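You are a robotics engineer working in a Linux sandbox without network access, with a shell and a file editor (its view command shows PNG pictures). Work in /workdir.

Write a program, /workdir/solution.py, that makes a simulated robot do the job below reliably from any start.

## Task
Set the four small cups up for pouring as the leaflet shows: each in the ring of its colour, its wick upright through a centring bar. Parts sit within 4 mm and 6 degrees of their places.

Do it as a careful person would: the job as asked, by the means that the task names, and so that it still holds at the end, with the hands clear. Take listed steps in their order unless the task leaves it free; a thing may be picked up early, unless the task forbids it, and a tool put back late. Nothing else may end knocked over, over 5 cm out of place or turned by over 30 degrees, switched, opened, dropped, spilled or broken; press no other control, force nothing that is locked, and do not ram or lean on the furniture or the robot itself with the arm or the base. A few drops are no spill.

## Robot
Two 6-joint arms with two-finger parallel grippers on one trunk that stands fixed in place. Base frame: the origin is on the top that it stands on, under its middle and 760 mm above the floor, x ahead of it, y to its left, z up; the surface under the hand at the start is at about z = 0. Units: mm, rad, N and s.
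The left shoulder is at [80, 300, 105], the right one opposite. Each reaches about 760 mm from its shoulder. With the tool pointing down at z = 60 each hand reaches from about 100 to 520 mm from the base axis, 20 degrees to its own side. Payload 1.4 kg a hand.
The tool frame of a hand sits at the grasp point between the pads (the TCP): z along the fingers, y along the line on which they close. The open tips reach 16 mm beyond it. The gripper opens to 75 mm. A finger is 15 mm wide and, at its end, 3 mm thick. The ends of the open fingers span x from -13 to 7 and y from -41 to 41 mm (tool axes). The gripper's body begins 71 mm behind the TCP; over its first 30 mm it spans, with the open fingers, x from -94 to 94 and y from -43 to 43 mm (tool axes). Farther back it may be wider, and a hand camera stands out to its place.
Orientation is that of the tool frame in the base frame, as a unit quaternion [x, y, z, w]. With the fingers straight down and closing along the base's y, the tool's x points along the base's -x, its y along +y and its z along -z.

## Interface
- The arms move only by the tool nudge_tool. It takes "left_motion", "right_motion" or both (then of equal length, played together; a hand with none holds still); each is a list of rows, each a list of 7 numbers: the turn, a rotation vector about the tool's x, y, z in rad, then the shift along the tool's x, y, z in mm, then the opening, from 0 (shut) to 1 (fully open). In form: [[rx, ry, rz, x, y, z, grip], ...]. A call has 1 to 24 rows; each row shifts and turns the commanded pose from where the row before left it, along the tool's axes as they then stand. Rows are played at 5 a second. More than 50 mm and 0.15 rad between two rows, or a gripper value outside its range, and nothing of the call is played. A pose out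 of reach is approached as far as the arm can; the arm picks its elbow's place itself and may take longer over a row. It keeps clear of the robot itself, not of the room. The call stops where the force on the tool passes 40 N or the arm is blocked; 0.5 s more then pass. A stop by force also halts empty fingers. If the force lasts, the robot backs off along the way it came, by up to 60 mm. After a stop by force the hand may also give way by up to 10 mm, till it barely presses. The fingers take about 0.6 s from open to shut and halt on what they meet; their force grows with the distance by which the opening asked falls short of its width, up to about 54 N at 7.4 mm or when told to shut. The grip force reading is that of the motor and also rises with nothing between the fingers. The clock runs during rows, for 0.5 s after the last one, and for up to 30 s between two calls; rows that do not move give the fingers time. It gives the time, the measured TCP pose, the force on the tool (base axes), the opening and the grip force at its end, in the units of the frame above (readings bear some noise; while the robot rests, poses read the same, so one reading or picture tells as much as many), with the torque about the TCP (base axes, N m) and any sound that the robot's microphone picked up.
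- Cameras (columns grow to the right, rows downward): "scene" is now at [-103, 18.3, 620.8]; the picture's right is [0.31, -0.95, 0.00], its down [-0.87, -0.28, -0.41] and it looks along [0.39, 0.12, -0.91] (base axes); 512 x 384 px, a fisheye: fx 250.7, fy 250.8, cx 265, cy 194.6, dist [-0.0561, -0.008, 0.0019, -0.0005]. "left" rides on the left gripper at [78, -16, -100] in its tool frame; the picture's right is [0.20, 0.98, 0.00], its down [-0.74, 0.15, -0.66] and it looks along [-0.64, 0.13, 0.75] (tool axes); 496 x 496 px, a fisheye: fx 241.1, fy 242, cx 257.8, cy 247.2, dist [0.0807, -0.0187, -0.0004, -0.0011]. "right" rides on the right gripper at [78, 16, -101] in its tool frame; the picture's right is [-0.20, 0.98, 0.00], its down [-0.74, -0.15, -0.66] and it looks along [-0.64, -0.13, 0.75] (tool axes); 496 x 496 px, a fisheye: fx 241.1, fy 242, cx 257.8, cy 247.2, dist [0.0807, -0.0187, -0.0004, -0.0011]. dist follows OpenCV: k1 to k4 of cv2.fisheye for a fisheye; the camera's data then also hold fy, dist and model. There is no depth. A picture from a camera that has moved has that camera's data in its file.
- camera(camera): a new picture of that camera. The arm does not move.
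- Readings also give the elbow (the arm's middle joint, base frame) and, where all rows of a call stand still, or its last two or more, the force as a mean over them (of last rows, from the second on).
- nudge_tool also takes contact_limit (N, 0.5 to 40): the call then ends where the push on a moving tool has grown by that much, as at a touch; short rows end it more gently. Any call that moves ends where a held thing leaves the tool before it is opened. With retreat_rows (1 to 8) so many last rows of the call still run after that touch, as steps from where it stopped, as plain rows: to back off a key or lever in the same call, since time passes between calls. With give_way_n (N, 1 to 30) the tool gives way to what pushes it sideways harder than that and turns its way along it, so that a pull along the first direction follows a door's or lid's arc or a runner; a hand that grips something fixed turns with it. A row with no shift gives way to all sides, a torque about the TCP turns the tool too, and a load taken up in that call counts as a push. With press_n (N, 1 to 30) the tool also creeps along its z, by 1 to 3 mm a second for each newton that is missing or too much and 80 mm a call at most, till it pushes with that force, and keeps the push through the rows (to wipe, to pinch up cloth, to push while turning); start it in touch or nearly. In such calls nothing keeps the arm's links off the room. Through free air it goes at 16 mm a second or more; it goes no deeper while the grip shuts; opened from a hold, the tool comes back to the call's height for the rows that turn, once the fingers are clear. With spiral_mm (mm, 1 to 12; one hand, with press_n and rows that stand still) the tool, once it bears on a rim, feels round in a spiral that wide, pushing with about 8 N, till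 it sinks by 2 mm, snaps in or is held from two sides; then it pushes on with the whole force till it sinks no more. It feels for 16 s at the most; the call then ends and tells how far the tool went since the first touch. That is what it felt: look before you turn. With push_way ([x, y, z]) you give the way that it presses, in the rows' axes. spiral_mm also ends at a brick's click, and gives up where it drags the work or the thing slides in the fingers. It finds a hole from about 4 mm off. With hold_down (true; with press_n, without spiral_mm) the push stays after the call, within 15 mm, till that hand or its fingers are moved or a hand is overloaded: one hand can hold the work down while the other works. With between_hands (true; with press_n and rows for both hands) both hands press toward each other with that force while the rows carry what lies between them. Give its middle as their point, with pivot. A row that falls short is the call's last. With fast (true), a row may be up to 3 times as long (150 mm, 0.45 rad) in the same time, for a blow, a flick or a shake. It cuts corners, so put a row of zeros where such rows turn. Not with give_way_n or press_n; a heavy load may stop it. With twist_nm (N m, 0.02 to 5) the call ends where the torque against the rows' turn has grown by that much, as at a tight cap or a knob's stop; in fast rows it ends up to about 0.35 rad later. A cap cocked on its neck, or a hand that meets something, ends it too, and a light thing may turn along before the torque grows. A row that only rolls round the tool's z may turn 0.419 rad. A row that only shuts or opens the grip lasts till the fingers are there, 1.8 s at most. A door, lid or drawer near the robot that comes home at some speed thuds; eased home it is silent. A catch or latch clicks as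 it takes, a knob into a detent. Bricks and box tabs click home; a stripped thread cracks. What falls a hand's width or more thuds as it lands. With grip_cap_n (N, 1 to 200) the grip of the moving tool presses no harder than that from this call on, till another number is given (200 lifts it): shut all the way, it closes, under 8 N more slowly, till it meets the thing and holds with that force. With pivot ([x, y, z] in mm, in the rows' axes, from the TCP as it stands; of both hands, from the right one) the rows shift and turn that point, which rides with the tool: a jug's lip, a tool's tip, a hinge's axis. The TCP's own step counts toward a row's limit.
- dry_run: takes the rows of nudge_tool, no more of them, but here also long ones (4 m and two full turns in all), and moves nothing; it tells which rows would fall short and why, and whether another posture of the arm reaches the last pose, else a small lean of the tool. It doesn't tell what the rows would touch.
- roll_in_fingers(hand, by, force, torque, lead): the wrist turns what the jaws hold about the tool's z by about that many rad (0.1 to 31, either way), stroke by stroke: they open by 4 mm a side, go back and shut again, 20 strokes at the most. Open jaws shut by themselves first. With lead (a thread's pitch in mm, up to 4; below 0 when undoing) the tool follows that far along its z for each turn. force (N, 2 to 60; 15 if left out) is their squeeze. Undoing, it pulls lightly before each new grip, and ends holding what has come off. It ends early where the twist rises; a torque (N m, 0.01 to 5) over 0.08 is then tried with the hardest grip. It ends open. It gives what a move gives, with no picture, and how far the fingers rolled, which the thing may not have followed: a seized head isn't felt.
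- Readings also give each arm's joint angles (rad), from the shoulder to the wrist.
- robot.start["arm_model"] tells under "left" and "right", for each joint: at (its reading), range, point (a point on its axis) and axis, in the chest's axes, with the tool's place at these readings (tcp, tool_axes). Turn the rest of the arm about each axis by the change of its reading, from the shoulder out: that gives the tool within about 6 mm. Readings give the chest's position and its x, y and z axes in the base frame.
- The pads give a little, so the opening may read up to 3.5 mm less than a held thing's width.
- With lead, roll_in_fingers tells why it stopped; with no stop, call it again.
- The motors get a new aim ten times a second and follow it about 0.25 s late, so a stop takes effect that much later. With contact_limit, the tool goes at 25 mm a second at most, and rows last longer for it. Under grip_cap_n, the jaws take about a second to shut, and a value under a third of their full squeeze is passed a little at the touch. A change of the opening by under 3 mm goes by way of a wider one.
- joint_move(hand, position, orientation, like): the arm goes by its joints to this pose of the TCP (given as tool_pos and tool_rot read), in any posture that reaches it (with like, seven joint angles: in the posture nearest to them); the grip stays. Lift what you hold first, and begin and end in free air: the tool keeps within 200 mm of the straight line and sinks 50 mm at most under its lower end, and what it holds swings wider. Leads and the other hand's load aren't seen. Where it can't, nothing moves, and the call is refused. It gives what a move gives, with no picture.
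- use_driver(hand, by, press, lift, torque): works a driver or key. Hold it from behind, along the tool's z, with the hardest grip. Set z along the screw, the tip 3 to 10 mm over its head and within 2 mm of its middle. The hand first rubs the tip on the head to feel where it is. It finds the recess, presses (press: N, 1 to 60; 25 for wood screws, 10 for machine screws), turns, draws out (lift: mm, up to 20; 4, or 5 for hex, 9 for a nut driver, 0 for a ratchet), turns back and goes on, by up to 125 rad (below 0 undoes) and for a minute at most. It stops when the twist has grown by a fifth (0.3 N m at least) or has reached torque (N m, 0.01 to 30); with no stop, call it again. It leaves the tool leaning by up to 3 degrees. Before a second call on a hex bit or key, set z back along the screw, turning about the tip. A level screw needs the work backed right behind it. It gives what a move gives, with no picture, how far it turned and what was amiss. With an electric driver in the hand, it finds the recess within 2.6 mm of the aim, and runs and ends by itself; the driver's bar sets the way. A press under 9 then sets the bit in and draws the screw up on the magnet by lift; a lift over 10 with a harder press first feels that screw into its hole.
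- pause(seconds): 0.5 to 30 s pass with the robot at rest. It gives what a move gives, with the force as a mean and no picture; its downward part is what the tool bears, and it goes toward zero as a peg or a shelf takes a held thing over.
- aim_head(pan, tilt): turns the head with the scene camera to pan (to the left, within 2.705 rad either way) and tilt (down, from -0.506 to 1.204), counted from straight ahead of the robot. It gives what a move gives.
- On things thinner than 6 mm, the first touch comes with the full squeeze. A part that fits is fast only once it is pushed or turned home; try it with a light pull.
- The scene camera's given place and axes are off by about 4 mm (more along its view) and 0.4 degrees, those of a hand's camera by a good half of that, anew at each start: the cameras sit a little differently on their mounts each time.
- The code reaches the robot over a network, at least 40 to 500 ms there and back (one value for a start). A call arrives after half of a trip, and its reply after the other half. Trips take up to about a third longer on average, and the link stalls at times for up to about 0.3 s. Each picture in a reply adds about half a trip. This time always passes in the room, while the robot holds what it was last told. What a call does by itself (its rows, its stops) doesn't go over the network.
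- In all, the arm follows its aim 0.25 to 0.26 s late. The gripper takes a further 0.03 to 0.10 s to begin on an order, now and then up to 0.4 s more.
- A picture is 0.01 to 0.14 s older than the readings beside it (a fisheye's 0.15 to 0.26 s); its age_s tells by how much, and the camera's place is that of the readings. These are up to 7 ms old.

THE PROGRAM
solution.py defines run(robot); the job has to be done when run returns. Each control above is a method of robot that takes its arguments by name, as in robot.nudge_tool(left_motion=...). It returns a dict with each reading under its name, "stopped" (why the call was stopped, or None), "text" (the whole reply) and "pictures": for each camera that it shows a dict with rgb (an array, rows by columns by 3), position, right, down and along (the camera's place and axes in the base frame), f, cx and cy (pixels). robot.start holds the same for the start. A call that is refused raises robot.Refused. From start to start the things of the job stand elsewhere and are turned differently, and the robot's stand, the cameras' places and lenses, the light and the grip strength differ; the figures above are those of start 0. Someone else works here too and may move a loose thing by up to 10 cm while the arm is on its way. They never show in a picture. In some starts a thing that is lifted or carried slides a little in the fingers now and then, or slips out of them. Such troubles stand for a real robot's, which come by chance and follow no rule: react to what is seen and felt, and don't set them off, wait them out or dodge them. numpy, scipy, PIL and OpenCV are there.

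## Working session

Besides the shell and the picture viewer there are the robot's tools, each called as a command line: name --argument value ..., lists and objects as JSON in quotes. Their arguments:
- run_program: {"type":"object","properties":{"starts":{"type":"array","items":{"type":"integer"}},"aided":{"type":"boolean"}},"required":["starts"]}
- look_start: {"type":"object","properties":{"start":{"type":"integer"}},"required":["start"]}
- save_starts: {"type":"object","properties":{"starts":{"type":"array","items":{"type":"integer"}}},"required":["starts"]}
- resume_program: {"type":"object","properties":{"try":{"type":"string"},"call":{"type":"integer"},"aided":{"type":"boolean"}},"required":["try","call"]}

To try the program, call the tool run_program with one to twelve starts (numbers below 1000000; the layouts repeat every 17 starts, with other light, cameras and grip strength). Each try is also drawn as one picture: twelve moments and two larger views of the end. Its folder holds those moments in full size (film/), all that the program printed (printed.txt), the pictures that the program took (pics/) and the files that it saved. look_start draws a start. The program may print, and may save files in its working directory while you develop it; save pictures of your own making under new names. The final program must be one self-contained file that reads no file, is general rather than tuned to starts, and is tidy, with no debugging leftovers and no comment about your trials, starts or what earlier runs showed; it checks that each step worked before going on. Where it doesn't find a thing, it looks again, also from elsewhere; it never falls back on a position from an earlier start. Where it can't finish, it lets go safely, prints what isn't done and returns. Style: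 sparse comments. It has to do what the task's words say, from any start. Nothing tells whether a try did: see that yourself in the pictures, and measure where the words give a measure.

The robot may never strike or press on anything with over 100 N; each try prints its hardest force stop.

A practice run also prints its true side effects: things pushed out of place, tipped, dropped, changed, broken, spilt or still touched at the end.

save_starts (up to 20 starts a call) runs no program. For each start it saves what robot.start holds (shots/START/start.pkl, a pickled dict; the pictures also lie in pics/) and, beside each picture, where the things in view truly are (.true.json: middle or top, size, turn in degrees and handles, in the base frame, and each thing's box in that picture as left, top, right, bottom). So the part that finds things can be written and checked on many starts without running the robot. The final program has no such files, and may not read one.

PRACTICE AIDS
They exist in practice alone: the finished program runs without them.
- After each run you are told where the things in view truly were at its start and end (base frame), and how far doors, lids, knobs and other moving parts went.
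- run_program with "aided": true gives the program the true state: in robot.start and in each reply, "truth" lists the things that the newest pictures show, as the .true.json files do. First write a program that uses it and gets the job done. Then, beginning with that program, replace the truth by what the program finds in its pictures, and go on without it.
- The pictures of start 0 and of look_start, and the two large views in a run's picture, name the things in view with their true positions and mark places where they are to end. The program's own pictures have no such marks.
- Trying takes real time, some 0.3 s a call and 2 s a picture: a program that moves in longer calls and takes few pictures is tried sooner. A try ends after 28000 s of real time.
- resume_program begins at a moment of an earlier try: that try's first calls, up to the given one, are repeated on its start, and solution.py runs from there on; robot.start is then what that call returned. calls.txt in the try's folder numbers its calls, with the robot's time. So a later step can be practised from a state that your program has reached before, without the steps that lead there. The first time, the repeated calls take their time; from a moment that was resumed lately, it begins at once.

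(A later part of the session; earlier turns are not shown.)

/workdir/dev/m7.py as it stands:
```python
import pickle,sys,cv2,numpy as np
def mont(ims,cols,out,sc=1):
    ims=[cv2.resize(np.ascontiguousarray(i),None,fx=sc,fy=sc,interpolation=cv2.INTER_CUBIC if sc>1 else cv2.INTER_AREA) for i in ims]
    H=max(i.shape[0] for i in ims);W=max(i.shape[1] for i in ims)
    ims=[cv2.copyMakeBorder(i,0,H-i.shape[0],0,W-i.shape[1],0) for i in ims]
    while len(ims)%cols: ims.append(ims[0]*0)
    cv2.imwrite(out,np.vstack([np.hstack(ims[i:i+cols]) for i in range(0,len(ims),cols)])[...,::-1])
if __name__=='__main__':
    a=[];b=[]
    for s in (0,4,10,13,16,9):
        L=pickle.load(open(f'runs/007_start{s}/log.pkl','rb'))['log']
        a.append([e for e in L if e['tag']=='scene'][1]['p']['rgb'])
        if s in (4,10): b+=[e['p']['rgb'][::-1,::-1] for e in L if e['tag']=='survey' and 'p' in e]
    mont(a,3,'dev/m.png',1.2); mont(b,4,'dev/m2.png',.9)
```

```bash
cd /workdir && cat src/h_job.py; cat dev/wrap.py; cat dev/tr.sh; cat dev/rl.py dev/util.py
```

```text
# ---------------------------------------------------------------- the job

AHEAD = np.array([250.0, 0, 0])
HIGH, CRUISE = 50, 110


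def apart(A, B):
    """How far two poses differ, in mm at the hand's size."""
    return np.linalg.norm((A - B)[:3] * [60, 60, 60, 1])


class Job:
    def __init__(self, robot):
        self.robot = robot
        self.arms = left, right = [Arm(robot, hand) for hand in HANDS]
        left.other, right.other = right, left
        self.world = World([arm.chain.base for arm in self.arms])
        self.head_error = np.eye(4)
        self.busy = left
        self.planner = self.seat = self.taken = None

    # ------------------------------------------------------------ moving

    def travel(self, arm, target, height=0, opening=None):
        """Takes the hand up, across and down to a height above a tool pose, as low as is safe."""
        if arm is not self.busy:
            self.park()
            self.busy = arm
        held = self.world.held
        down = arm.rise(target, np.r_[np.linspace(0, height, 6), height + np.arange(10, 240, 10)])
        if not len(down):
            raise Setback(f"out of the {arm.hand} arm's reach")
        down = down[min(5, len(down) - 1):]
        now, goal = arm.tool, arm.chain.forward(down[0])
        if apart(shift((now - goal)[2, 3] * Z) @ goal, now) < 25:
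            return arm.move((arm.line(goal), 18), opening=opening)
        up = np.vstack([arm.joints, arm.rise(now, np.arange(10, 240, 10))])
        room = room_for(arm, self.world)
        points = np.vstack(hand_parts(arm.hand, opening or arm.width))[::2]
        if held:
            points = np.vstack([points, apply(self.seat, held.hull)])
        t, levels = np.linspace(0, 1, 25)[:, None], np.arange(min(now[2, 3], goal[2, 3], 280), 290, 10)

        def route(level, tuck, bow):
            i, j = (int(np.clip((level - T[2, 3]) / 10, 0, len(q) - 1)) for T, q in ((now, up), (goal, down)))
            across = up[i] + t * (down[j] - up[i])
            across += np.sin(np.pi * t) * (tuck * (arm.home - across) * (np.arange(6) > 0) + bow)
            T = arm.chain.forward(across)
            P = apply(T, points)
            lack = (np.maximum(lookup(room.far, P) + 16, 0 if held else CRUISE) - P[..., 2]).max()
            clash = (lookup(room.near, P) - P[..., 2]).max() > 0 or arm.solve(T[2:-2])[1].min() < -0.06
            detour = (i + j) / 10 + 2 * tuck + 3 * np.linalg.norm(bow)
            return clash, detour + 0.3 * np.clip(lack, 0, 60) + 100 * room.intrusion(P).mean(), i, j, across

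        routes = [route(level, tuck, np.zeros(6)) for level in levels for tuck in (0, 0.4, 0.8)]
        if all(clash or cost > 12 for clash, cost, *_ in routes):
            rng = self.world.rng
            routes += [route(rng.choice(levels), rng.random(), bow) for bow in rng.normal(size=(150, 6)) * 0.35]
        clash, _, i, j, across = min(routes, key=lambda route: route[:2])
        if clash:
            raise Setback(f"no free way for the {arm.hand} arm")
        speed = 30 if held else 42
        legs = [(up[1:i + 1], 25)] * (i > 0) + [(across, speed)] + [(down[j::-1], 22)] * (j > 0)
        arm.move(*legs, opening=opening)

    def park(self):
        home = self.busy.chain.forward(self.busy.home)
        if apart(self.busy.tool, home) > 40:
            self.travel(self.busy, home, opening=FULL)

    def withdraw(self, arm, height, more=0):
        """Draws the hand off what is between the fingers, then lifts it some more."""
        T = arm.tool
        off = arm.rise(T, np.linspace(0, height, 7)[1:], way_up(T))
        if len(off):
            further = arm.rise(arm.chain.forward(off[-1]), np.arange(10, more + 1, 10)) if more else []
            arm.move((off, 11), *[(further, 22)] * (len(further) > 0))

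    def approach(self, plan, lift, look, replan, opening=None):
        """Hovers high and then low over a planned pose, planning anew after each look, until the plan is steady."""
        height = HIGH
        for _ in range(7):
            if plan.cost == np.inf:
                break
            self.travel(plan.arm, plan.tool, lift(plan) + height, opening)
            look(plan)
            before, plan = plan, replan(plan)
            change = apart(plan.tool, before.tool) if plan.cost < np.inf and plan.arm is before.arm else np.inf
            if change < 8 and not height:
                return plan
            height = 0 if change < 25 else HIGH
        raise Setback("the hand finds no way in")

    # ------------------------------------------------------------ looking

    def overview(self):
        picture = self.robot.camera(camera="scene")["pictures"]["scene"]
        T = from_axes([picture[axis] for axis in ("right", "down", "along")], picture["position"])
        return View(picture, self.head_error @ T).without([P for arm in self.arms for P in arm.outline(arm.joints)])

    def viewpoints(self, arm, targets, farthest):
        """Joint angles of safe poses from which the hand's camera sees the targets."""
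        rng, count = self.world.rng, len(targets)
        yaw, pitch, roll = rng.uniform([-70, -5, -60], [70, 60, 60], (count, 3)).T
        sight = arm.mount[:3, 3] + rng.uniform(210, farthest, (count, 1)) * unit([-0.2, 0, 1])
        tools = tool_pose(targets, heading(targets - arm.chain.base) + yaw, pitch, roll) @ shift(-sight)
        q, margin = arm.solve(tools)
        q, tools = q[margin > 0.1], tools[margin > 0.1]
        room, P = room_for(arm, self.world), apply(tools, np.vstack(hand_parts(arm.hand, FULL))[::2])
        safe = (P[..., 2] > np.maximum(lookup(room.far, P) + 30, CRUISE + 15)).all(1) & (room.intrusion(P) == 0)
        safe &= (np.linalg.norm(P[..., :2], axis=-1).min(1) > 85) & (angle(spin(tools, sight[0] - arm.mount[:3, 3]), -Z) < 55)
        return q[safe & (np.linalg.norm((tools[:, :3, 3] - arm.chain.base)[:, :2], axis=1) > 190)]

    def survey(self):
        """Finds the jig, the boards, the cups and the clutter from above."""
        world = self.world
        for arm in self.arms:
            up = arm.rise(arm.tool, np.linspace(10, 90, 9))
            arm.move((up, 20), (arm.home, 42))
        for pan, tilt in ((0, 1.0), (0.35, 1.15), (-0.35, 0.9)):
            self.robot.aim_head(pan=pan, tilt=tilt)
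            view = self.overview()
            for T, score in world.candidates(world.jig, view, AHEAD, 450)[:1]:
                if score > 0.3:
                    world.jig.T = fit_one(world.jig, [view], T, np.array([8, 8, 0.5, 0.2, 0.2, 4])).T
            if world.jig.T is not None:
                break
        else:
            raise Setback("the jig is nowhere to be seen")
        for board in (Board(), Board()):
            rest = view.without([thing.outline for thing in world.known()])
            for T, score in world.candidates(board, rest, AHEAD, 520)[:1]:
                board.T = fit_one(board, [rest], T, np.array([8, 8, 0.5, 0.2, 0.2, 3])).T
                world.boards += [board] * bool(score > 0.25)
        world.map_clutter(view)
        for cup in world.cups:
            world.search(cup, view.without([world.jig.outline]), AHEAD, 700)
        world.map_clutter(view)
        return view

    def calibrate(self):
        """Shows the jig to each hand's camera in unlike postures, and from that corrects the arms' readings."""
        world, shots = self.world, []
        for arm in self.arms:
            options = self.viewpoints(arm, np.tile(world.jig.centre, (2500, 1)), 400)
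            if not len(options):
                raise Setback(f"the {arm.hand} hand has no view of the jig")
            chosen = [options[np.argmin(np.abs(options - np.median(options, 0)).sum(1))]]
            views, shots = [], shots + [[]]
            while len(shots[-1]) < 7 and len(views) < 12:
                self.travel(arm, arm.chain.forward(chosen[-1]))
                whole, view = arm.look()
                views.append(whole.seen_from(MOUNTS[arm.hand]))
                x = world.rng.normal(size=(3000, 6)) * [22, 22, 10, 2, 2, 4]
                T = about(world.jig.centre, pose(np.radians(x[:, 3:]), x[:, :3])) @ world.jig.T
                T = climb(world.jig, [view], T, np.array([5, 5, 5, 2, 2, 2]), world.rng, keep=20)[0][0]
                fit = fit_one(world.jig, [view], T, np.array([30, 30, 30, 10, 10, 10]))
                if fit.support > 0.45 and fit.seen > 0.45:
                    shots[-1].append((arm.reading, arm.command, inv(view.T) @ fit.T, whitening(fit, view.eye)))
                unlike = np.linalg.norm((options[:, None] - chosen) * [1, 1.3, 1.3, 1.3, 1, 0.5], axis=-1)
                chosen.append(options[np.argmax(unlike.min(1))])
            if len(shots[-1]) < 3:
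                raise Setback(f"the {arm.hand} hand's camera does not find the jig")
            fit = fit_one(Fingers(), views, np.eye(4), np.array([2, 2, 2, 0.01, 0.01, 0.01]), reaches=(10, 10, 8, 6, 4, 3, 2, 2))
            if fit.support > 0.4:
                arm.mount = inv(fit.T) @ arm.mount
        self.head_error = calibrate(self.arms, shots, world.jig.T) @ inv(world.jig.T)
        for thing in world.known():
            thing.T = self.head_error @ thing.T

    def likely_place(self, thing):
        """Where a thing was last seen; else the board where its like stand, or the one that the cups leave free."""
        world = self.world
        if thing.T is not None:
            return thing.centre
        cups = np.mean([cup.centre for cup in world.cups if cup.sure] or [AHEAD], 0)
        boards = sorted((board.centre for board in world.boards), key=lambda at: np.linalg.norm(at - cups)) or [AHEAD]
        return boards[0 if thing in world.cups else -1]

    def explore(self, wanted, looks=10):
        """Looks for things with the hands' cameras, each time where most is left to be seen."""
        world = self.world
        points = grid(np.arange(-20, 561, 40), np.arange(-680, 681, 40), [20])
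        unseen = 1 - 0.9 * (lookup(world.clutter, points) > 100)
        for _ in range(looks):
            missing = [thing for thing in wanted if not thing.sure]
            if not missing:
                return
            interest = unseen * sum(np.exp(-np.linalg.norm(points - self.likely_place(thing), axis=1) / 100) for thing in missing)
            options = []
            for arm in self.arms:
                for q in self.viewpoints(arm, world.rng.choice(points, 700, p=interest / interest.sum()), 320):
                    c = apply(inv(arm.chain.forward(q)), points) - arm.mount[:3, 3]
                    sight = (ramp(-np.linalg.norm(c, axis=1), -480, -270) * (np.abs(c[:, 1]) < 0.9 * c[:, 2])
                             * (np.abs(c[:, 0] + 0.17 * c[:, 2]) < 0.3 * c[:, 2]))
                    options.append((sight @ interest * (1 if arm is self.busy else 0.8), arm, q, sight))
            _, arm, q, sight = max(options, key=lambda option: option[0])
            unseen = unseen * (1 - 0.9 * sight)
            self.travel(arm, arm.chain.forward(q), opening=FULL)
            view = arm.look()[1]
            world.refresh(view)
            absent = set()
            for thing in missing:
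                if thing.seed not in absent and not world.search(thing, view, view.eye, 450):
                    absent.add(thing.seed)

    def find(self, thing, view):
        """Updates a thing from a close view, searching round about if it is not where it was."""
        world = self.world
        if not world.track(thing, view):
            thing.sure = False
            if not world.search(thing, view, thing.centre, 140):
                raise Setback(f"the {thing.name} is not where it was")

    def feel(self, arm, whole):
        """Updates how the held thing sits in the fingers; says whether it is there."""
        world, thing = self.world, self.world.held
        view = whole.seen_from(arm.mount).without(hand_parts(arm.hand, arm.width)[:4], 1)
        if thing in world.cups:
            view = view.narrowed(np.clip((arm.width + 3) / (2 * CUP_MOUTH), 0.7, 1))
        slack = np.array([2, 0.5, 2, 1.5, 3, 1.5])
        fit = fit_one(thing, [view], self.taken, slack, pivot=8 * Z)
        x = world.rng.normal(size=(2000, 6)) * [6, 0.4, 6, 1.5, 15, 1.5]
        T = about(4 * Z, pose(np.radians(x[:, 3:]), x[:, :3])) @ self.taken
        T = climb(thing, [view], T, np.array([2, 0.1, 2, 0.5, 4, 0.5]), world.rng, keep=12, rounds=6)[0]
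        slid = max((fit_one(thing, [view], guess, slack, pivot=8 * Z) for guess in T[::4]), key=lambda fit: fit.support)
        if slid.support > max(fit.support + 0.08, thing.least_support):
            fit, self.taken = slid, slid.T
        if fit.support > 0.7 * thing.least_support:
            self.seat = fit.T
        return arm.width >= thing.widths[0] > 0 or fit.support > 0.7 * thing.least_support and not thing.widths[0]

    def is_placed(self, thing, ring):
        miss = inv(self.world.place(thing, ring)) @ thing.T
        turned = thing in self.world.bars and abs(miss[1, 0]) > np.sin(np.radians(4))
        return np.abs(apply(miss, thing.middle) - thing.middle).max() < 2.5 and angle(miss[:3, 2], Z) < 4 and not turned

    # ------------------------------------------------------------ handling

    def fetch(self, planner, plan):
        """Takes a thing and lifts it."""
        world, thing = self.world, planner.thing

        def lift(plan):
            return max(thing.outline[:, 2].max() - plan.tool[2, 3] + 26, 28)

        def look(plan):
            view = plan.arm.look()[1]
            self.find(thing, view)
            world.refresh(view, thing)

        plan = self.approach(plan, lift, look, planner.pick, FULL)
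        arm, way = plan.arm, way_up(plan.tool)
        over = arm.chain.forward(arm.rise(plan.tool, np.linspace(0, lift(plan), 6), way)[-1])
        arm.move((arm.line(over), 10), opening=thing.opening)
        arm.aim(over, 8 * Z, 1.5)
        arm.move((arm.rise(plan.tool, np.linspace(0, lift(plan), 6), way)[::-1], 9))
        arm.aim(plan.tool, 8 * Z, 1.3)
        thing.ring = None
        arm.grip(*[0] * 7, grip_cap_n=thing.force)
        if not thing.widths[0] <= arm.width <= thing.widths[1]:
            arm.grip(thing.opening)
            raise Setback(f"the fingers missed the {thing.name}")
        self.seat = inv(arm.tool) @ thing.T
        self.seat = self.taken = shift(-apply(self.seat, apply(inv(thing.T) @ plan.tool, 8 * Z))[1] * Y) @ self.seat
        world.held, self.planner = thing, planner
        self.withdraw(arm, lift(plan) if thing.outline[:, 2].min() < BOARD_TOP + 3 else 30)

    def deliver(self):
        """Takes the held thing to its ring or to a stay, lets go and checks how it ended."""
        world, arm, planner, thing = self.world, self.busy, self.planner, self.world.held
        wicks = [other for other in world.seated(planner.ring) if other in world.wicks and planner.ring and thing in world.bars]

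        def lift(plan):
            return thing.hover if plan.final else 28

        def look(plan):
            whole, view = arm.look()
< truncated lines 279-317 >
...        if there and thing.tries % 3:
                return self.withdraw(arm, 25)
            drop = (thing.T - self.world.settler(thing)(thing.T))[2, 3]
            if there and drop > 2:
                arm.move((arm.line(shift(-drop * Z) @ arm.tool), 8))
            thing.T, thing.sure, self.world.held = shift(-drop * Z) @ thing.T, False, None
            arm.grip(thing.opening, thing.opening)
        self.withdraw(arm, 40)

    # ------------------------------------------------------------ order of work

    def next_moves(self):
        """The things to move next with their rings, best first; no ring means: out of the way."""
        world = self.world
        for k, stage in enumerate(world.stages):
            free = [thing for thing in stage if not thing.ring]
            rings = [ring for ring in RINGS if not any(thing.ring == ring for thing in stage)]
            if not rings:
                continue
            self.explore(free)
            free, moves = [thing for thing in free if thing.sure], []
            for ring in rings:
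                at = apply(world.jig.T, world.jig.rings[ring])
                blocking = {thing for thing in world.known() if thing.sure and (
                    any(thing in later for later in world.stages[k + 1:]) if thing.ring == ring else
                    not thing.ring and np.linalg.norm((thing.outline - at)[:, :2], axis=1).min() < CUP_MOUTH)}
                far = np.linalg.norm(at - np.mean([thing.centre for thing in free] or [at], 0))
                moves += [((thing.tries // 3, not blocking, -far, np.linalg.norm(thing.centre - at)), thing, ring)
                          for thing in free if blocking <= {thing} and getattr(thing, "colour", ring) == ring]
                moves += [((thing.tries // 3, 2, -thing.centre[2], 0), thing, None) for thing in blocking]
            if not moves:
                raise Setback("not found: " + ", ".join(thing.name for thing in stage if not thing.sure))
            return [move[1:] for move in sorted(moves, key=lambda move: move[0])]
        return []

    def step(self):
        """Does the next move; says whether there was one."""
        if not self.world.held:
            moves = self.next_moves()
            if not moves:
                return False
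            for thing, ring in moves:
                planner = Planner(self.world, self.arms, thing, ring)
                plan = planner.pick()
                if plan.cost < np.inf:
                    break
            else:
                raise Setback("no way to take the " + moves[0][0].name)
            thing.tries += 1
            self.fetch(planner, plan)
        self.deliver()
        return True

    def work(self):
        view = self.survey()
        self.calibrate()
        self.explore(self.world.loose)
        self.world.map_clutter(view.seen_from(self.head_error @ view.T))
        setbacks = 0
        for _ in range(60):
            try:
                if not self.step():
                    return
            except Setback as setback:
                print(setback)
                setbacks += 1
                self.recover()
                if setbacks > 12:
                    return


def run(robot):
    job = Job(robot)
    try:
        job.work()
        job.park()
    except (Setback, robot.Refused) as setback:
        print(setback)
    undone = [thing.name for thing in job.world.loose if not thing.ring]
    print("not in place: " + ", ".join(undone) if undone else "all cups, wicks and bars are in place")
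# ================= development logging only
import pickle as _pk, time as _tm, traceback as _tb
CHEAT = True; MAXCALLS = 330
np.set_printoptions(precision=1, suppress=True, linewidth=200)
_L = dict(calls=[], looks=[], fits=[]); _S = dict(n=0, t=0, job=None, truth=None); _TR = []
_NAMES = {'small casting cup': Cup, 'short waxed wick': Wick, 'wick centring bar': Bar}
def _say(*a): _TR.append(f"[{_S['n']:3d} {_S['t']:5.0f}] " + ' '.join(map(str, a)))
def _strip(r):
    r = dict(r); r['pictures'] = {k: {a: b for a, b in p.items() if a != 'rgb'} for k, p in (r.get('pictures') or {}).items()}
    return r
class _Spy:
    def __init__(s, robot): s.r = robot; s.start = robot.start; s.Refused = robot.Refused
    def __getattr__(s, name):
        f = getattr(s.r, name)
        def call(**k):
            if _S['n'] > MAXCALLS: raise RuntimeError('dev call limit')
            reply = f(**k); _S['n'] += 1; _S['t'] = reply.get('time_s', _S['t']) or 0
            if name == 'camera': _S['truth'] = reply.get('truth')
            _L['calls'].append((name, k, _strip(reply)))
            if reply.get('stopped'): _say('!! STOPPED', reply['stopped'])
            for line in reply.get('text', '').split('\n'):
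                if any(w in line.lower() for w in ('sound', 'short', 'heard', 'thud')) and 'waxed' not in line: _say('!! TEXT', line[:200])
            return reply
        return call
def _tag(t):
    w = _S['job'].world
    return t.name if isinstance(t, (Cup, Jig)) else t.name + str([x for x in (w.wicks, w.bars, w.boards, [t]) if t in x][0].index(t))
def _vs(t, T=None):
    T = t.T if T is None else T
    if T is None: return ''
    c = apply(T, t.middle); s = f'at {c} tilt {angle(T[:3, 2], Z):.0f} yaw {heading(T[:3, 0]):.0f}'
    tr = [x for x in _S['truth'] or [] if _NAMES.get(x['name']) is type(t) or (isinstance(t, Jig) and x['name'] == 'pouring jig')]
    if tr:
        x = min(tr, key=lambda x: np.linalg.norm(np.array(x['centre']) - c))
        s += f" | err {c - x['centre'] - (14 * Z if isinstance(t, Jig) else 0)} true tilt {x.get('tilt')} yaw {x.get('yaw')}"
    return s
def _snap():
    j = _S['job']; w = j.world
    return dict(jig=w.jig.T, boards=[b.T for b in w.boards], loose=[(t.T, t.sure, t.ring) for t in w.loose],
                held=w.loose.index(w.held) if w.held else None, seat=j.seat, taken=j.taken)
def _hook(cls, name, before=None, after=None):
    f = getattr(cls, name)
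    def g(*a, **k):
        if before: before(*a, **k)
        r = f(*a, **k)
        if after: after(r, *a, **k)
        return r
    setattr(cls, name, g)
_fe = fit_edges
def fit_edges(*a, **k):
    r = _S['fit'] = _fe(*a, **k); _S.setdefault('all', []).append(r); return r
def _last(): f = _S.get('fit'); return f'sup {f.support:.2f} seen {f.seen:.2f}' if f else ''
def _desc(p):
    if p.cost == np.inf: return 'no plan'
    q, m = p.arm.solve(p.tool)
    return f"{p.arm.hand} c{p.cost:.1f} {p.tool[:3, 3]} lean {angle(p.tool[:3, 2], -Z):.0f} j6 {np.degrees(q[4]):.0f} j7 {np.degrees(q[5]):.0f} m{m:.2f} final={p.final}"
_search = World.search
def _cheat(s, t, view, near, radius):
    if isinstance(t, Cup) or not _S['truth']: return _search(s, t, view, near, radius)
    for x in sorted([x for x in _S['truth'] if _NAMES.get(x['name']) is type(t)], key=lambda x: np.linalg.norm(x['centre'] - near)):
        c = np.array(x['centre'], float)
        if np.linalg.norm(c - view.eye) > 420 or any(o.sure and type(o) is type(t) and np.linalg.norm(o.centre - c) < 14 for o in s.known(t)): continue
        Ts = [shift(c) @ turn(Z, x['yaw']) @ turn(a, x['tilt']) @ shift(-t.middle) for a in ((X, -X, Y, -Y) if x['tilt'] > 2 else (X,))]
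        t.T = Ts[0]; v = s.toward(t, view)
        f = max([s.refine(t, [v], s.nudged(t, v, T)) for T in Ts], key=lambda f: f.support)
        t.T, t.sure = (f.T if np.linalg.norm(apply(f.T, t.middle) - c) < 14 else Ts[0]), True
        return True
    return False
if CHEAT: World.search = _cheat
_hook(Job, '__init__', after=lambda r, s, *a: _S.update(job=s))
_hook(Arm, 'look', after=lambda r, s: _L['looks'].append(dict(n=_S['n'], hand=s.hand, tool=s.tool, mount=s.mount, width=s.width, errors=s.errors, reading=s.reading, command=s.command, truth=_S['truth'], **_snap())))
_hook(Job, 'overview', after=lambda r, s: _L['looks'].append(dict(n=_S['n'], hand='scene', T=r.T, joints=[a.joints for a in s.arms], truth=_S['truth'], **_snap())))
_hook(World, 'refine', after=lambda r, *a: _S.update(fit=max(r, _S.get('best') or r, key=lambda f: f.support), best=max(r, _S.get('best') or r, key=lambda f: f.support)))
_hook(World, 'track', before=lambda *a: _S.update(best=None), after=lambda r, s, t, v, *a: _say('   track', _tag(t), bool(r), _last(), _vs(t)))
_hook(World, 'search', after=lambda r, s, t, *a: _say('   search', _tag(t), r, _vs(t) if r else ''))
_hook(World, 'track_jig', after=lambda r, s, v: _say('   jig', r, _last(), _vs(s.jig)))
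_hook(Job, 'feel', before=lambda *a: _S.update(all=[]), after=lambda r, s, arm, v: _say('   feel', bool(r), 'sup', *[f'{f.support:.2f}' for f in _S['all']], f'w {arm.width:.1f} seat {s.seat[:3, 3]} z {s.seat[:3, 2] * 100}', _vs(s.world.held, arm.tool @ s.seat)))
_hook(Job, 'fetch', before=lambda s, pl, p: _say('FETCH', _tag(pl.thing), '->', pl.ring, _desc(p), _vs(pl.thing)))
_hook(Job, 'deliver', before=lambda s: _say('DELIVER'), after=lambda r, s: _say('  => ring', s.planner.thing.ring, 'in jig', apply(inv(s.world.jig.T), s.planner.thing.T[:3, 3])))
_hook(Job, 'approach', after=lambda p, *a: _say('  approached', _desc(p)))
_hook(Job, 'explore', before=lambda s, w, *a: _say('EXPLORE', [_tag(t) for t in w if not t.sure]) if not all(t.sure for t in w) else 0)
_hook(Job, 'recover', before=lambda s, *a: _say('RECOVER', _tb.format_exc().strip().split('\n')[-1]))
_hook(Job, 'calibrate', after=lambda r, s: _say('CALIBRATED', _vs(s.world.jig), '\n', *[a.errors * 1000 for a in s.arms]))
_hook(Arm, 'aim', after=lambda r, s, T, p, *a, **k: _say('   aimed', s.miss(T, p)))
_hook(Arm, 'grip', after=lambda r, s, *a, **k: _say('   grip', round(a[0]), f'w {s.width:.1f}', 'f', _L['calls'][-1][2].get(s.hand + '_gripper_force')))
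_run = run; _print = print
def print(*a): _say('PRINT', *a); _S['last'] = a
def run(robot):
    t0 = _tm.process_time()
    try: _run(_Spy(robot))
    except BaseException: _print(_tb.format_exc()[-(30 if _S['n'] > MAXCALLS else 900):])
    _print(*_S.get('last', ''))
    _say('END cpu', _tm.process_time() - t0)
    _L['start'] = _strip(robot.start); _L['end'] = _snap(); _L['clutter'] = np.uint8(_S['job'].world.clutter / 15)
    _pk.dump(_L, open('log.pkl', 'wb')); open('trace.txt', 'w').write('\n'.join(_TR) + '\n')
#!/bin/bash
# tr.sh run from to : compact trace (only the thing being handled)
awk -F'[][ ]+' -v a=$2 -v b=$3 '$2>=a && $2<=b' /workdir/runs/$1/trace.txt | awk '/FETCH/{n=$0; sub(/.*FETCH /,"",n); sub(/ .*/,"",n)} !/ track / || index($0," track " n " ")' | grep -v "search.*False\|DELIVER" | sed -E 's/\[ +/[/g; s/ +/ /g; s/ yaw -?[0-9.]+$//; s/true tilt/tt/; s/ final=False//' | cut -c1-${4:-175}
from util import *
import os
class Run:
    def __init__(s,name):
        s.dir=glob.glob(f'/workdir/runs/{name}')[0]; s.L=pickle.load(open(s.dir+'/log.pkl','rb'))
        s.calls=s.L['calls']; s.looks={l['n']:l for l in s.L['looks']}; s.start=s.L['start']
        s.files=dict(zip([i+1 for i,c in enumerate(s.calls) if c[0]=='camera'],sorted(glob.glob(s.dir+'/pics/*.png'))[3:]))
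    def pic(s,n):
        name,k,r=s.calls[n-1]; c=k['camera']; p=dict(r['pictures'][c])
        p['rgb']=cv2.imread(s.files[n])[...,::-1].copy(); return p
    def views(s,n):
        l=s.looks[n]
        if l['hand']=='scene':
            v=View(s.pic(n),l['T']); R=type('R',(),dict(start=s.start))
            return v,v.without([P for h,q in zip(HANDS,l['joints']) for P in Arm(R,h).outline(q)])
        v=View(s.pic(n),l['tool']@l['mount'])
        return v,v.without([apply(l['tool'],P) for P in hand_parts(l['hand'],l['width'])[:4]],3)
    def world(s,n):
        l=s.looks[n] if n else s.L['end']; W=World([Chain(s.start,h).base for h in HANDS]); W.jig.T=l['jig']
        for T in l['boards']: b=Board(); b.T=T; W.boards.append(b)
        for t,x in zip(W.loose,l['loose']): t.T,t.sure,t.ring=x[:3]
        W.held=None if l['held'] is None else W.loose[l['held']]
        W.clutter=np.float32(s.L['clutter'])*15; W.depth=CELL*cv2.distanceTransform(np.uint8(W.clutter>0),cv2.DIST_L2,3)
        return W
    def img(s,n):
        im=s.pic(n)['rgb']; return label(np.ascontiguousarray(im[::-1,::-1] if im.shape[0]==496 else im),str(n),20)
if __name__=='__main__':
    r=Run(sys.argv[1]); ns=list(map(int,sys.argv[2:])); mont([r.img(n) for n in ns],min(len(ns),3),'/workdir/dev/m.png',1 if len(ns)<7 else .8)
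from lib import *
import lib,pickle,glob,time,sys
from m7 import mont
np.set_printoptions(precision=2,suppress=True,linewidth=200)
def camT(p): return from_axes([p['right'],p['down'],p['along']],p['position'])
def toolT(r,h): return pose(Rotation.from_quat(r[h+'_tool_rot']).as_rotvec(),r[h+'_tool_pos'])
def handview(p,r,h,T=None,width=None):
    v=View(p,camT(p)); t=toolT(r,h)
    v=v.without([apply(t,P) for P in hand_parts(h,r[h+'_width'] if width is None else width)[:4]],4)
    if T is not None: v.T=T
    return v
def draw(view,things,sc=2,im=None,found=False):
    if im is None: im=cv2.resize(np.uint8(np.clip(view.rgb*(0.6+0.4*view.open[...,None]),0,255)),None,fx=sc,fy=sc,interpolation=cv2.INTER_CUBIC)
    for th,T in things:
        for P,al,out,cue,w in th.edges(apply(inv(T),view.eye)):
            if not len(P): continue
            for u in view.project(apply(T,P)):
                cv2.circle(im,tuple(np.int32(np.round(((u+.5)*sc-.5)*8))),5,(255,0,0),-1,cv2.LINE_AA,3)
    return im
def crop(view,th,T,size=300,pad=1.25):
    uv=view.project(apply(T,th.hull)); c=(uv.min(0)+uv.max(0))/2; r=np.ptp(uv,axis=0).max()/2*pad+4
    s=size/2/r; M=np.array([[s,0,size/2-s*c[0]],[0,s,size/2-s*c[1]]])
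    im=cv2.warpAffine(np.uint8(np.clip(view.rgb*(0.7+0.3*view.open[...,None]),0,255)),M,(size,size),flags=cv2.INTER_CUBIC)
    for P,al,out,cue,w in th.edges(apply(inv(T),view.eye)):
        if not len(P): continue
        for u in view.project(apply(T,P)):
            cv2.circle(im,tuple(np.int32(np.round(((u-c)*s+size/2)*8))),6,(255,0,0),-1,cv2.LINE_AA,3)
    return np.ascontiguousarray(im[::-1,::-1] if view.rgb.shape[0]==496 else im)
def label(im,t,y=12):
    cv2.putText(im,t,(2,y),0,.4,(0,0,0),3);cv2.putText(im,t,(2,y),0,.4,(255,255,0),1);return im
rng=np.random.default_rng(0)
def jig_in(view,T0):
    J=Jig(); x=rng.normal(size=(3000,6))*[20,20,10,2,2,4]
    T,s=climb(J,[view],about(T0[:3,3],pose(np.radians(x[:,3:]),x[:,:3]))@T0,np.array([5,5,5,2,2,2]),rng,keep=20)
    return fit_one(J,[view],T[0],np.array([30,30,30,10,10,10])),s[0]
def true_jig(truth):
    t=[t for t in truth if t['name']=='pouring jig'][0]
    return shift([*t['centre'][:2],28])@turn(Z,t['yaw'])
def arms_outline(start,qs):
    out=[]
    class R: pass
    r=R(); r.start=start
    for h in HANDS:
        a=Arm(r,h); a.reading=a.command=qs[h]; out+=a.outline()
    return out
NAMES={'small casting cup':Cup,'short waxed wick':Wick,'wick centring bar':Bar}
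def nearest(truth,th,T):
    c=apply(T,th.middle); L=[t for t in truth if NAMES.get(t['name']) is type(th)]
    if not L: return 999,None
    d=[np.linalg.norm(np.array(t['centre'])-c) for t in L]; i=int(np.argmin(d)); return d[i],L[i]
```

```bash
cd /workdir && sed -n 268,322p src/h_job.py; ls runs; ls runs/012_start12 | head -20
```

```text
    def deliver(self):
        """Takes the held thing to its ring or to a stay, lets go and checks how it ended."""
        world, arm, planner, thing = self.world, self.busy, self.planner, self.world.held
        wicks = [other for other in world.seated(planner.ring) if other in world.wicks and planner.ring and thing in world.bars]

        def lift(plan):
            return thing.hover if plan.final else 28

        def look(plan):
            whole, view = arm.look()
            if not self.feel(arm, whole):
                raise Setback(f"the {thing.name} has left the fingers")
            view = view.without([apply(arm.tool @ self.seat, thing.hull)], 3)
            if plan.final and not world.track_jig(view):
                raise Setback("the jig is not where it was")
            for wick in wicks * plan.final:
                world.track(wick, view)
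            world.refresh(view)

        if not self.feel(arm, arm.look()[0]):
            raise Setback(f"the {thing.name} is not in the fingers")
        plan = self.approach(planner.put(arm, self.seat), lift, look, lambda like: planner.put(arm, self.seat, like))
        foot = self.seat[:3, 3]
        aside = np.zeros(3)
        for wick in wicks * plan.final:
            aside = (apply(wick.T, WICK_H * Z) - plan.outcome[:3, 3]) * [1, 1, 0]
        heights = np.linspace(0, lift(plan), 9)
        path = arm.rise(plan.tool, heights, way_up(plan.tool) if not plan.final else Z, foot, aside * ramp(heights, -4, 14)[:, None])
        arm.aim(arm.chain.forward(path[-1]), foot, 1.0)
        arm.move((path[::-1], 7))
        arm.aim(arm.chain.forward(path[0]), foot, 1.2)
        arm.grip(thing.parting, thing.parting)
        thing.T, world.held = plan.outcome, None
        self.withdraw(arm, max(thing.outline[:, 2].max() - arm.tool[2, 3] + 26, 28), 30)
        arm.grip(FULL)
        view = arm.look()[1]
        if plan.final:
            world.track_jig(view)
        self.find(thing, view)
        if plan.final and self.is_placed(thing, planner.ring):
            thing.ring = planner.ring

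    def recover(self):
        """Frees the busy hand after a setback; what it can't deliver it sets down."""
        arm, thing = self.busy, self.world.held
        if thing:
            there = self.feel(arm, arm.look()[0])
            thing.T, thing.tries = arm.tool @ self.seat, thing.tries + 1
            if there and thing.tries % 3:
                return self.withdraw(arm, 25)
            drop = (thing.T - self.world.settler(thing)(thing.T))[2, 3]
            if there and drop > 2:
                arm.move((arm.line(shift(-drop * Z) @ arm.tool), 8))
            thing.T, thing.sure, self.world.held = shift(-drop * Z) @ thing.T, False, None
002_start1
003_start0
004_start0
005_start10
006_start1
006_start16
007_start0
007_start10
007_start11
007_start13
007_start14
007_start15
007_start16
007_start3
007_start4
007_start6
007_start7
007_start9
008_start1
008_start12
008_start5
008_start8
009_start0
009_start1
009_start12
009_start4
009_start5
009_start8
010_start1
011_start0
011_start1
011_start12
011_start4
011_start5
011_start8
012_start1
012_start12
012_start5
012_start8
calls.txt
film
film.png
log.pkl
pics
printed.txt
solution.py
trace.txt
```

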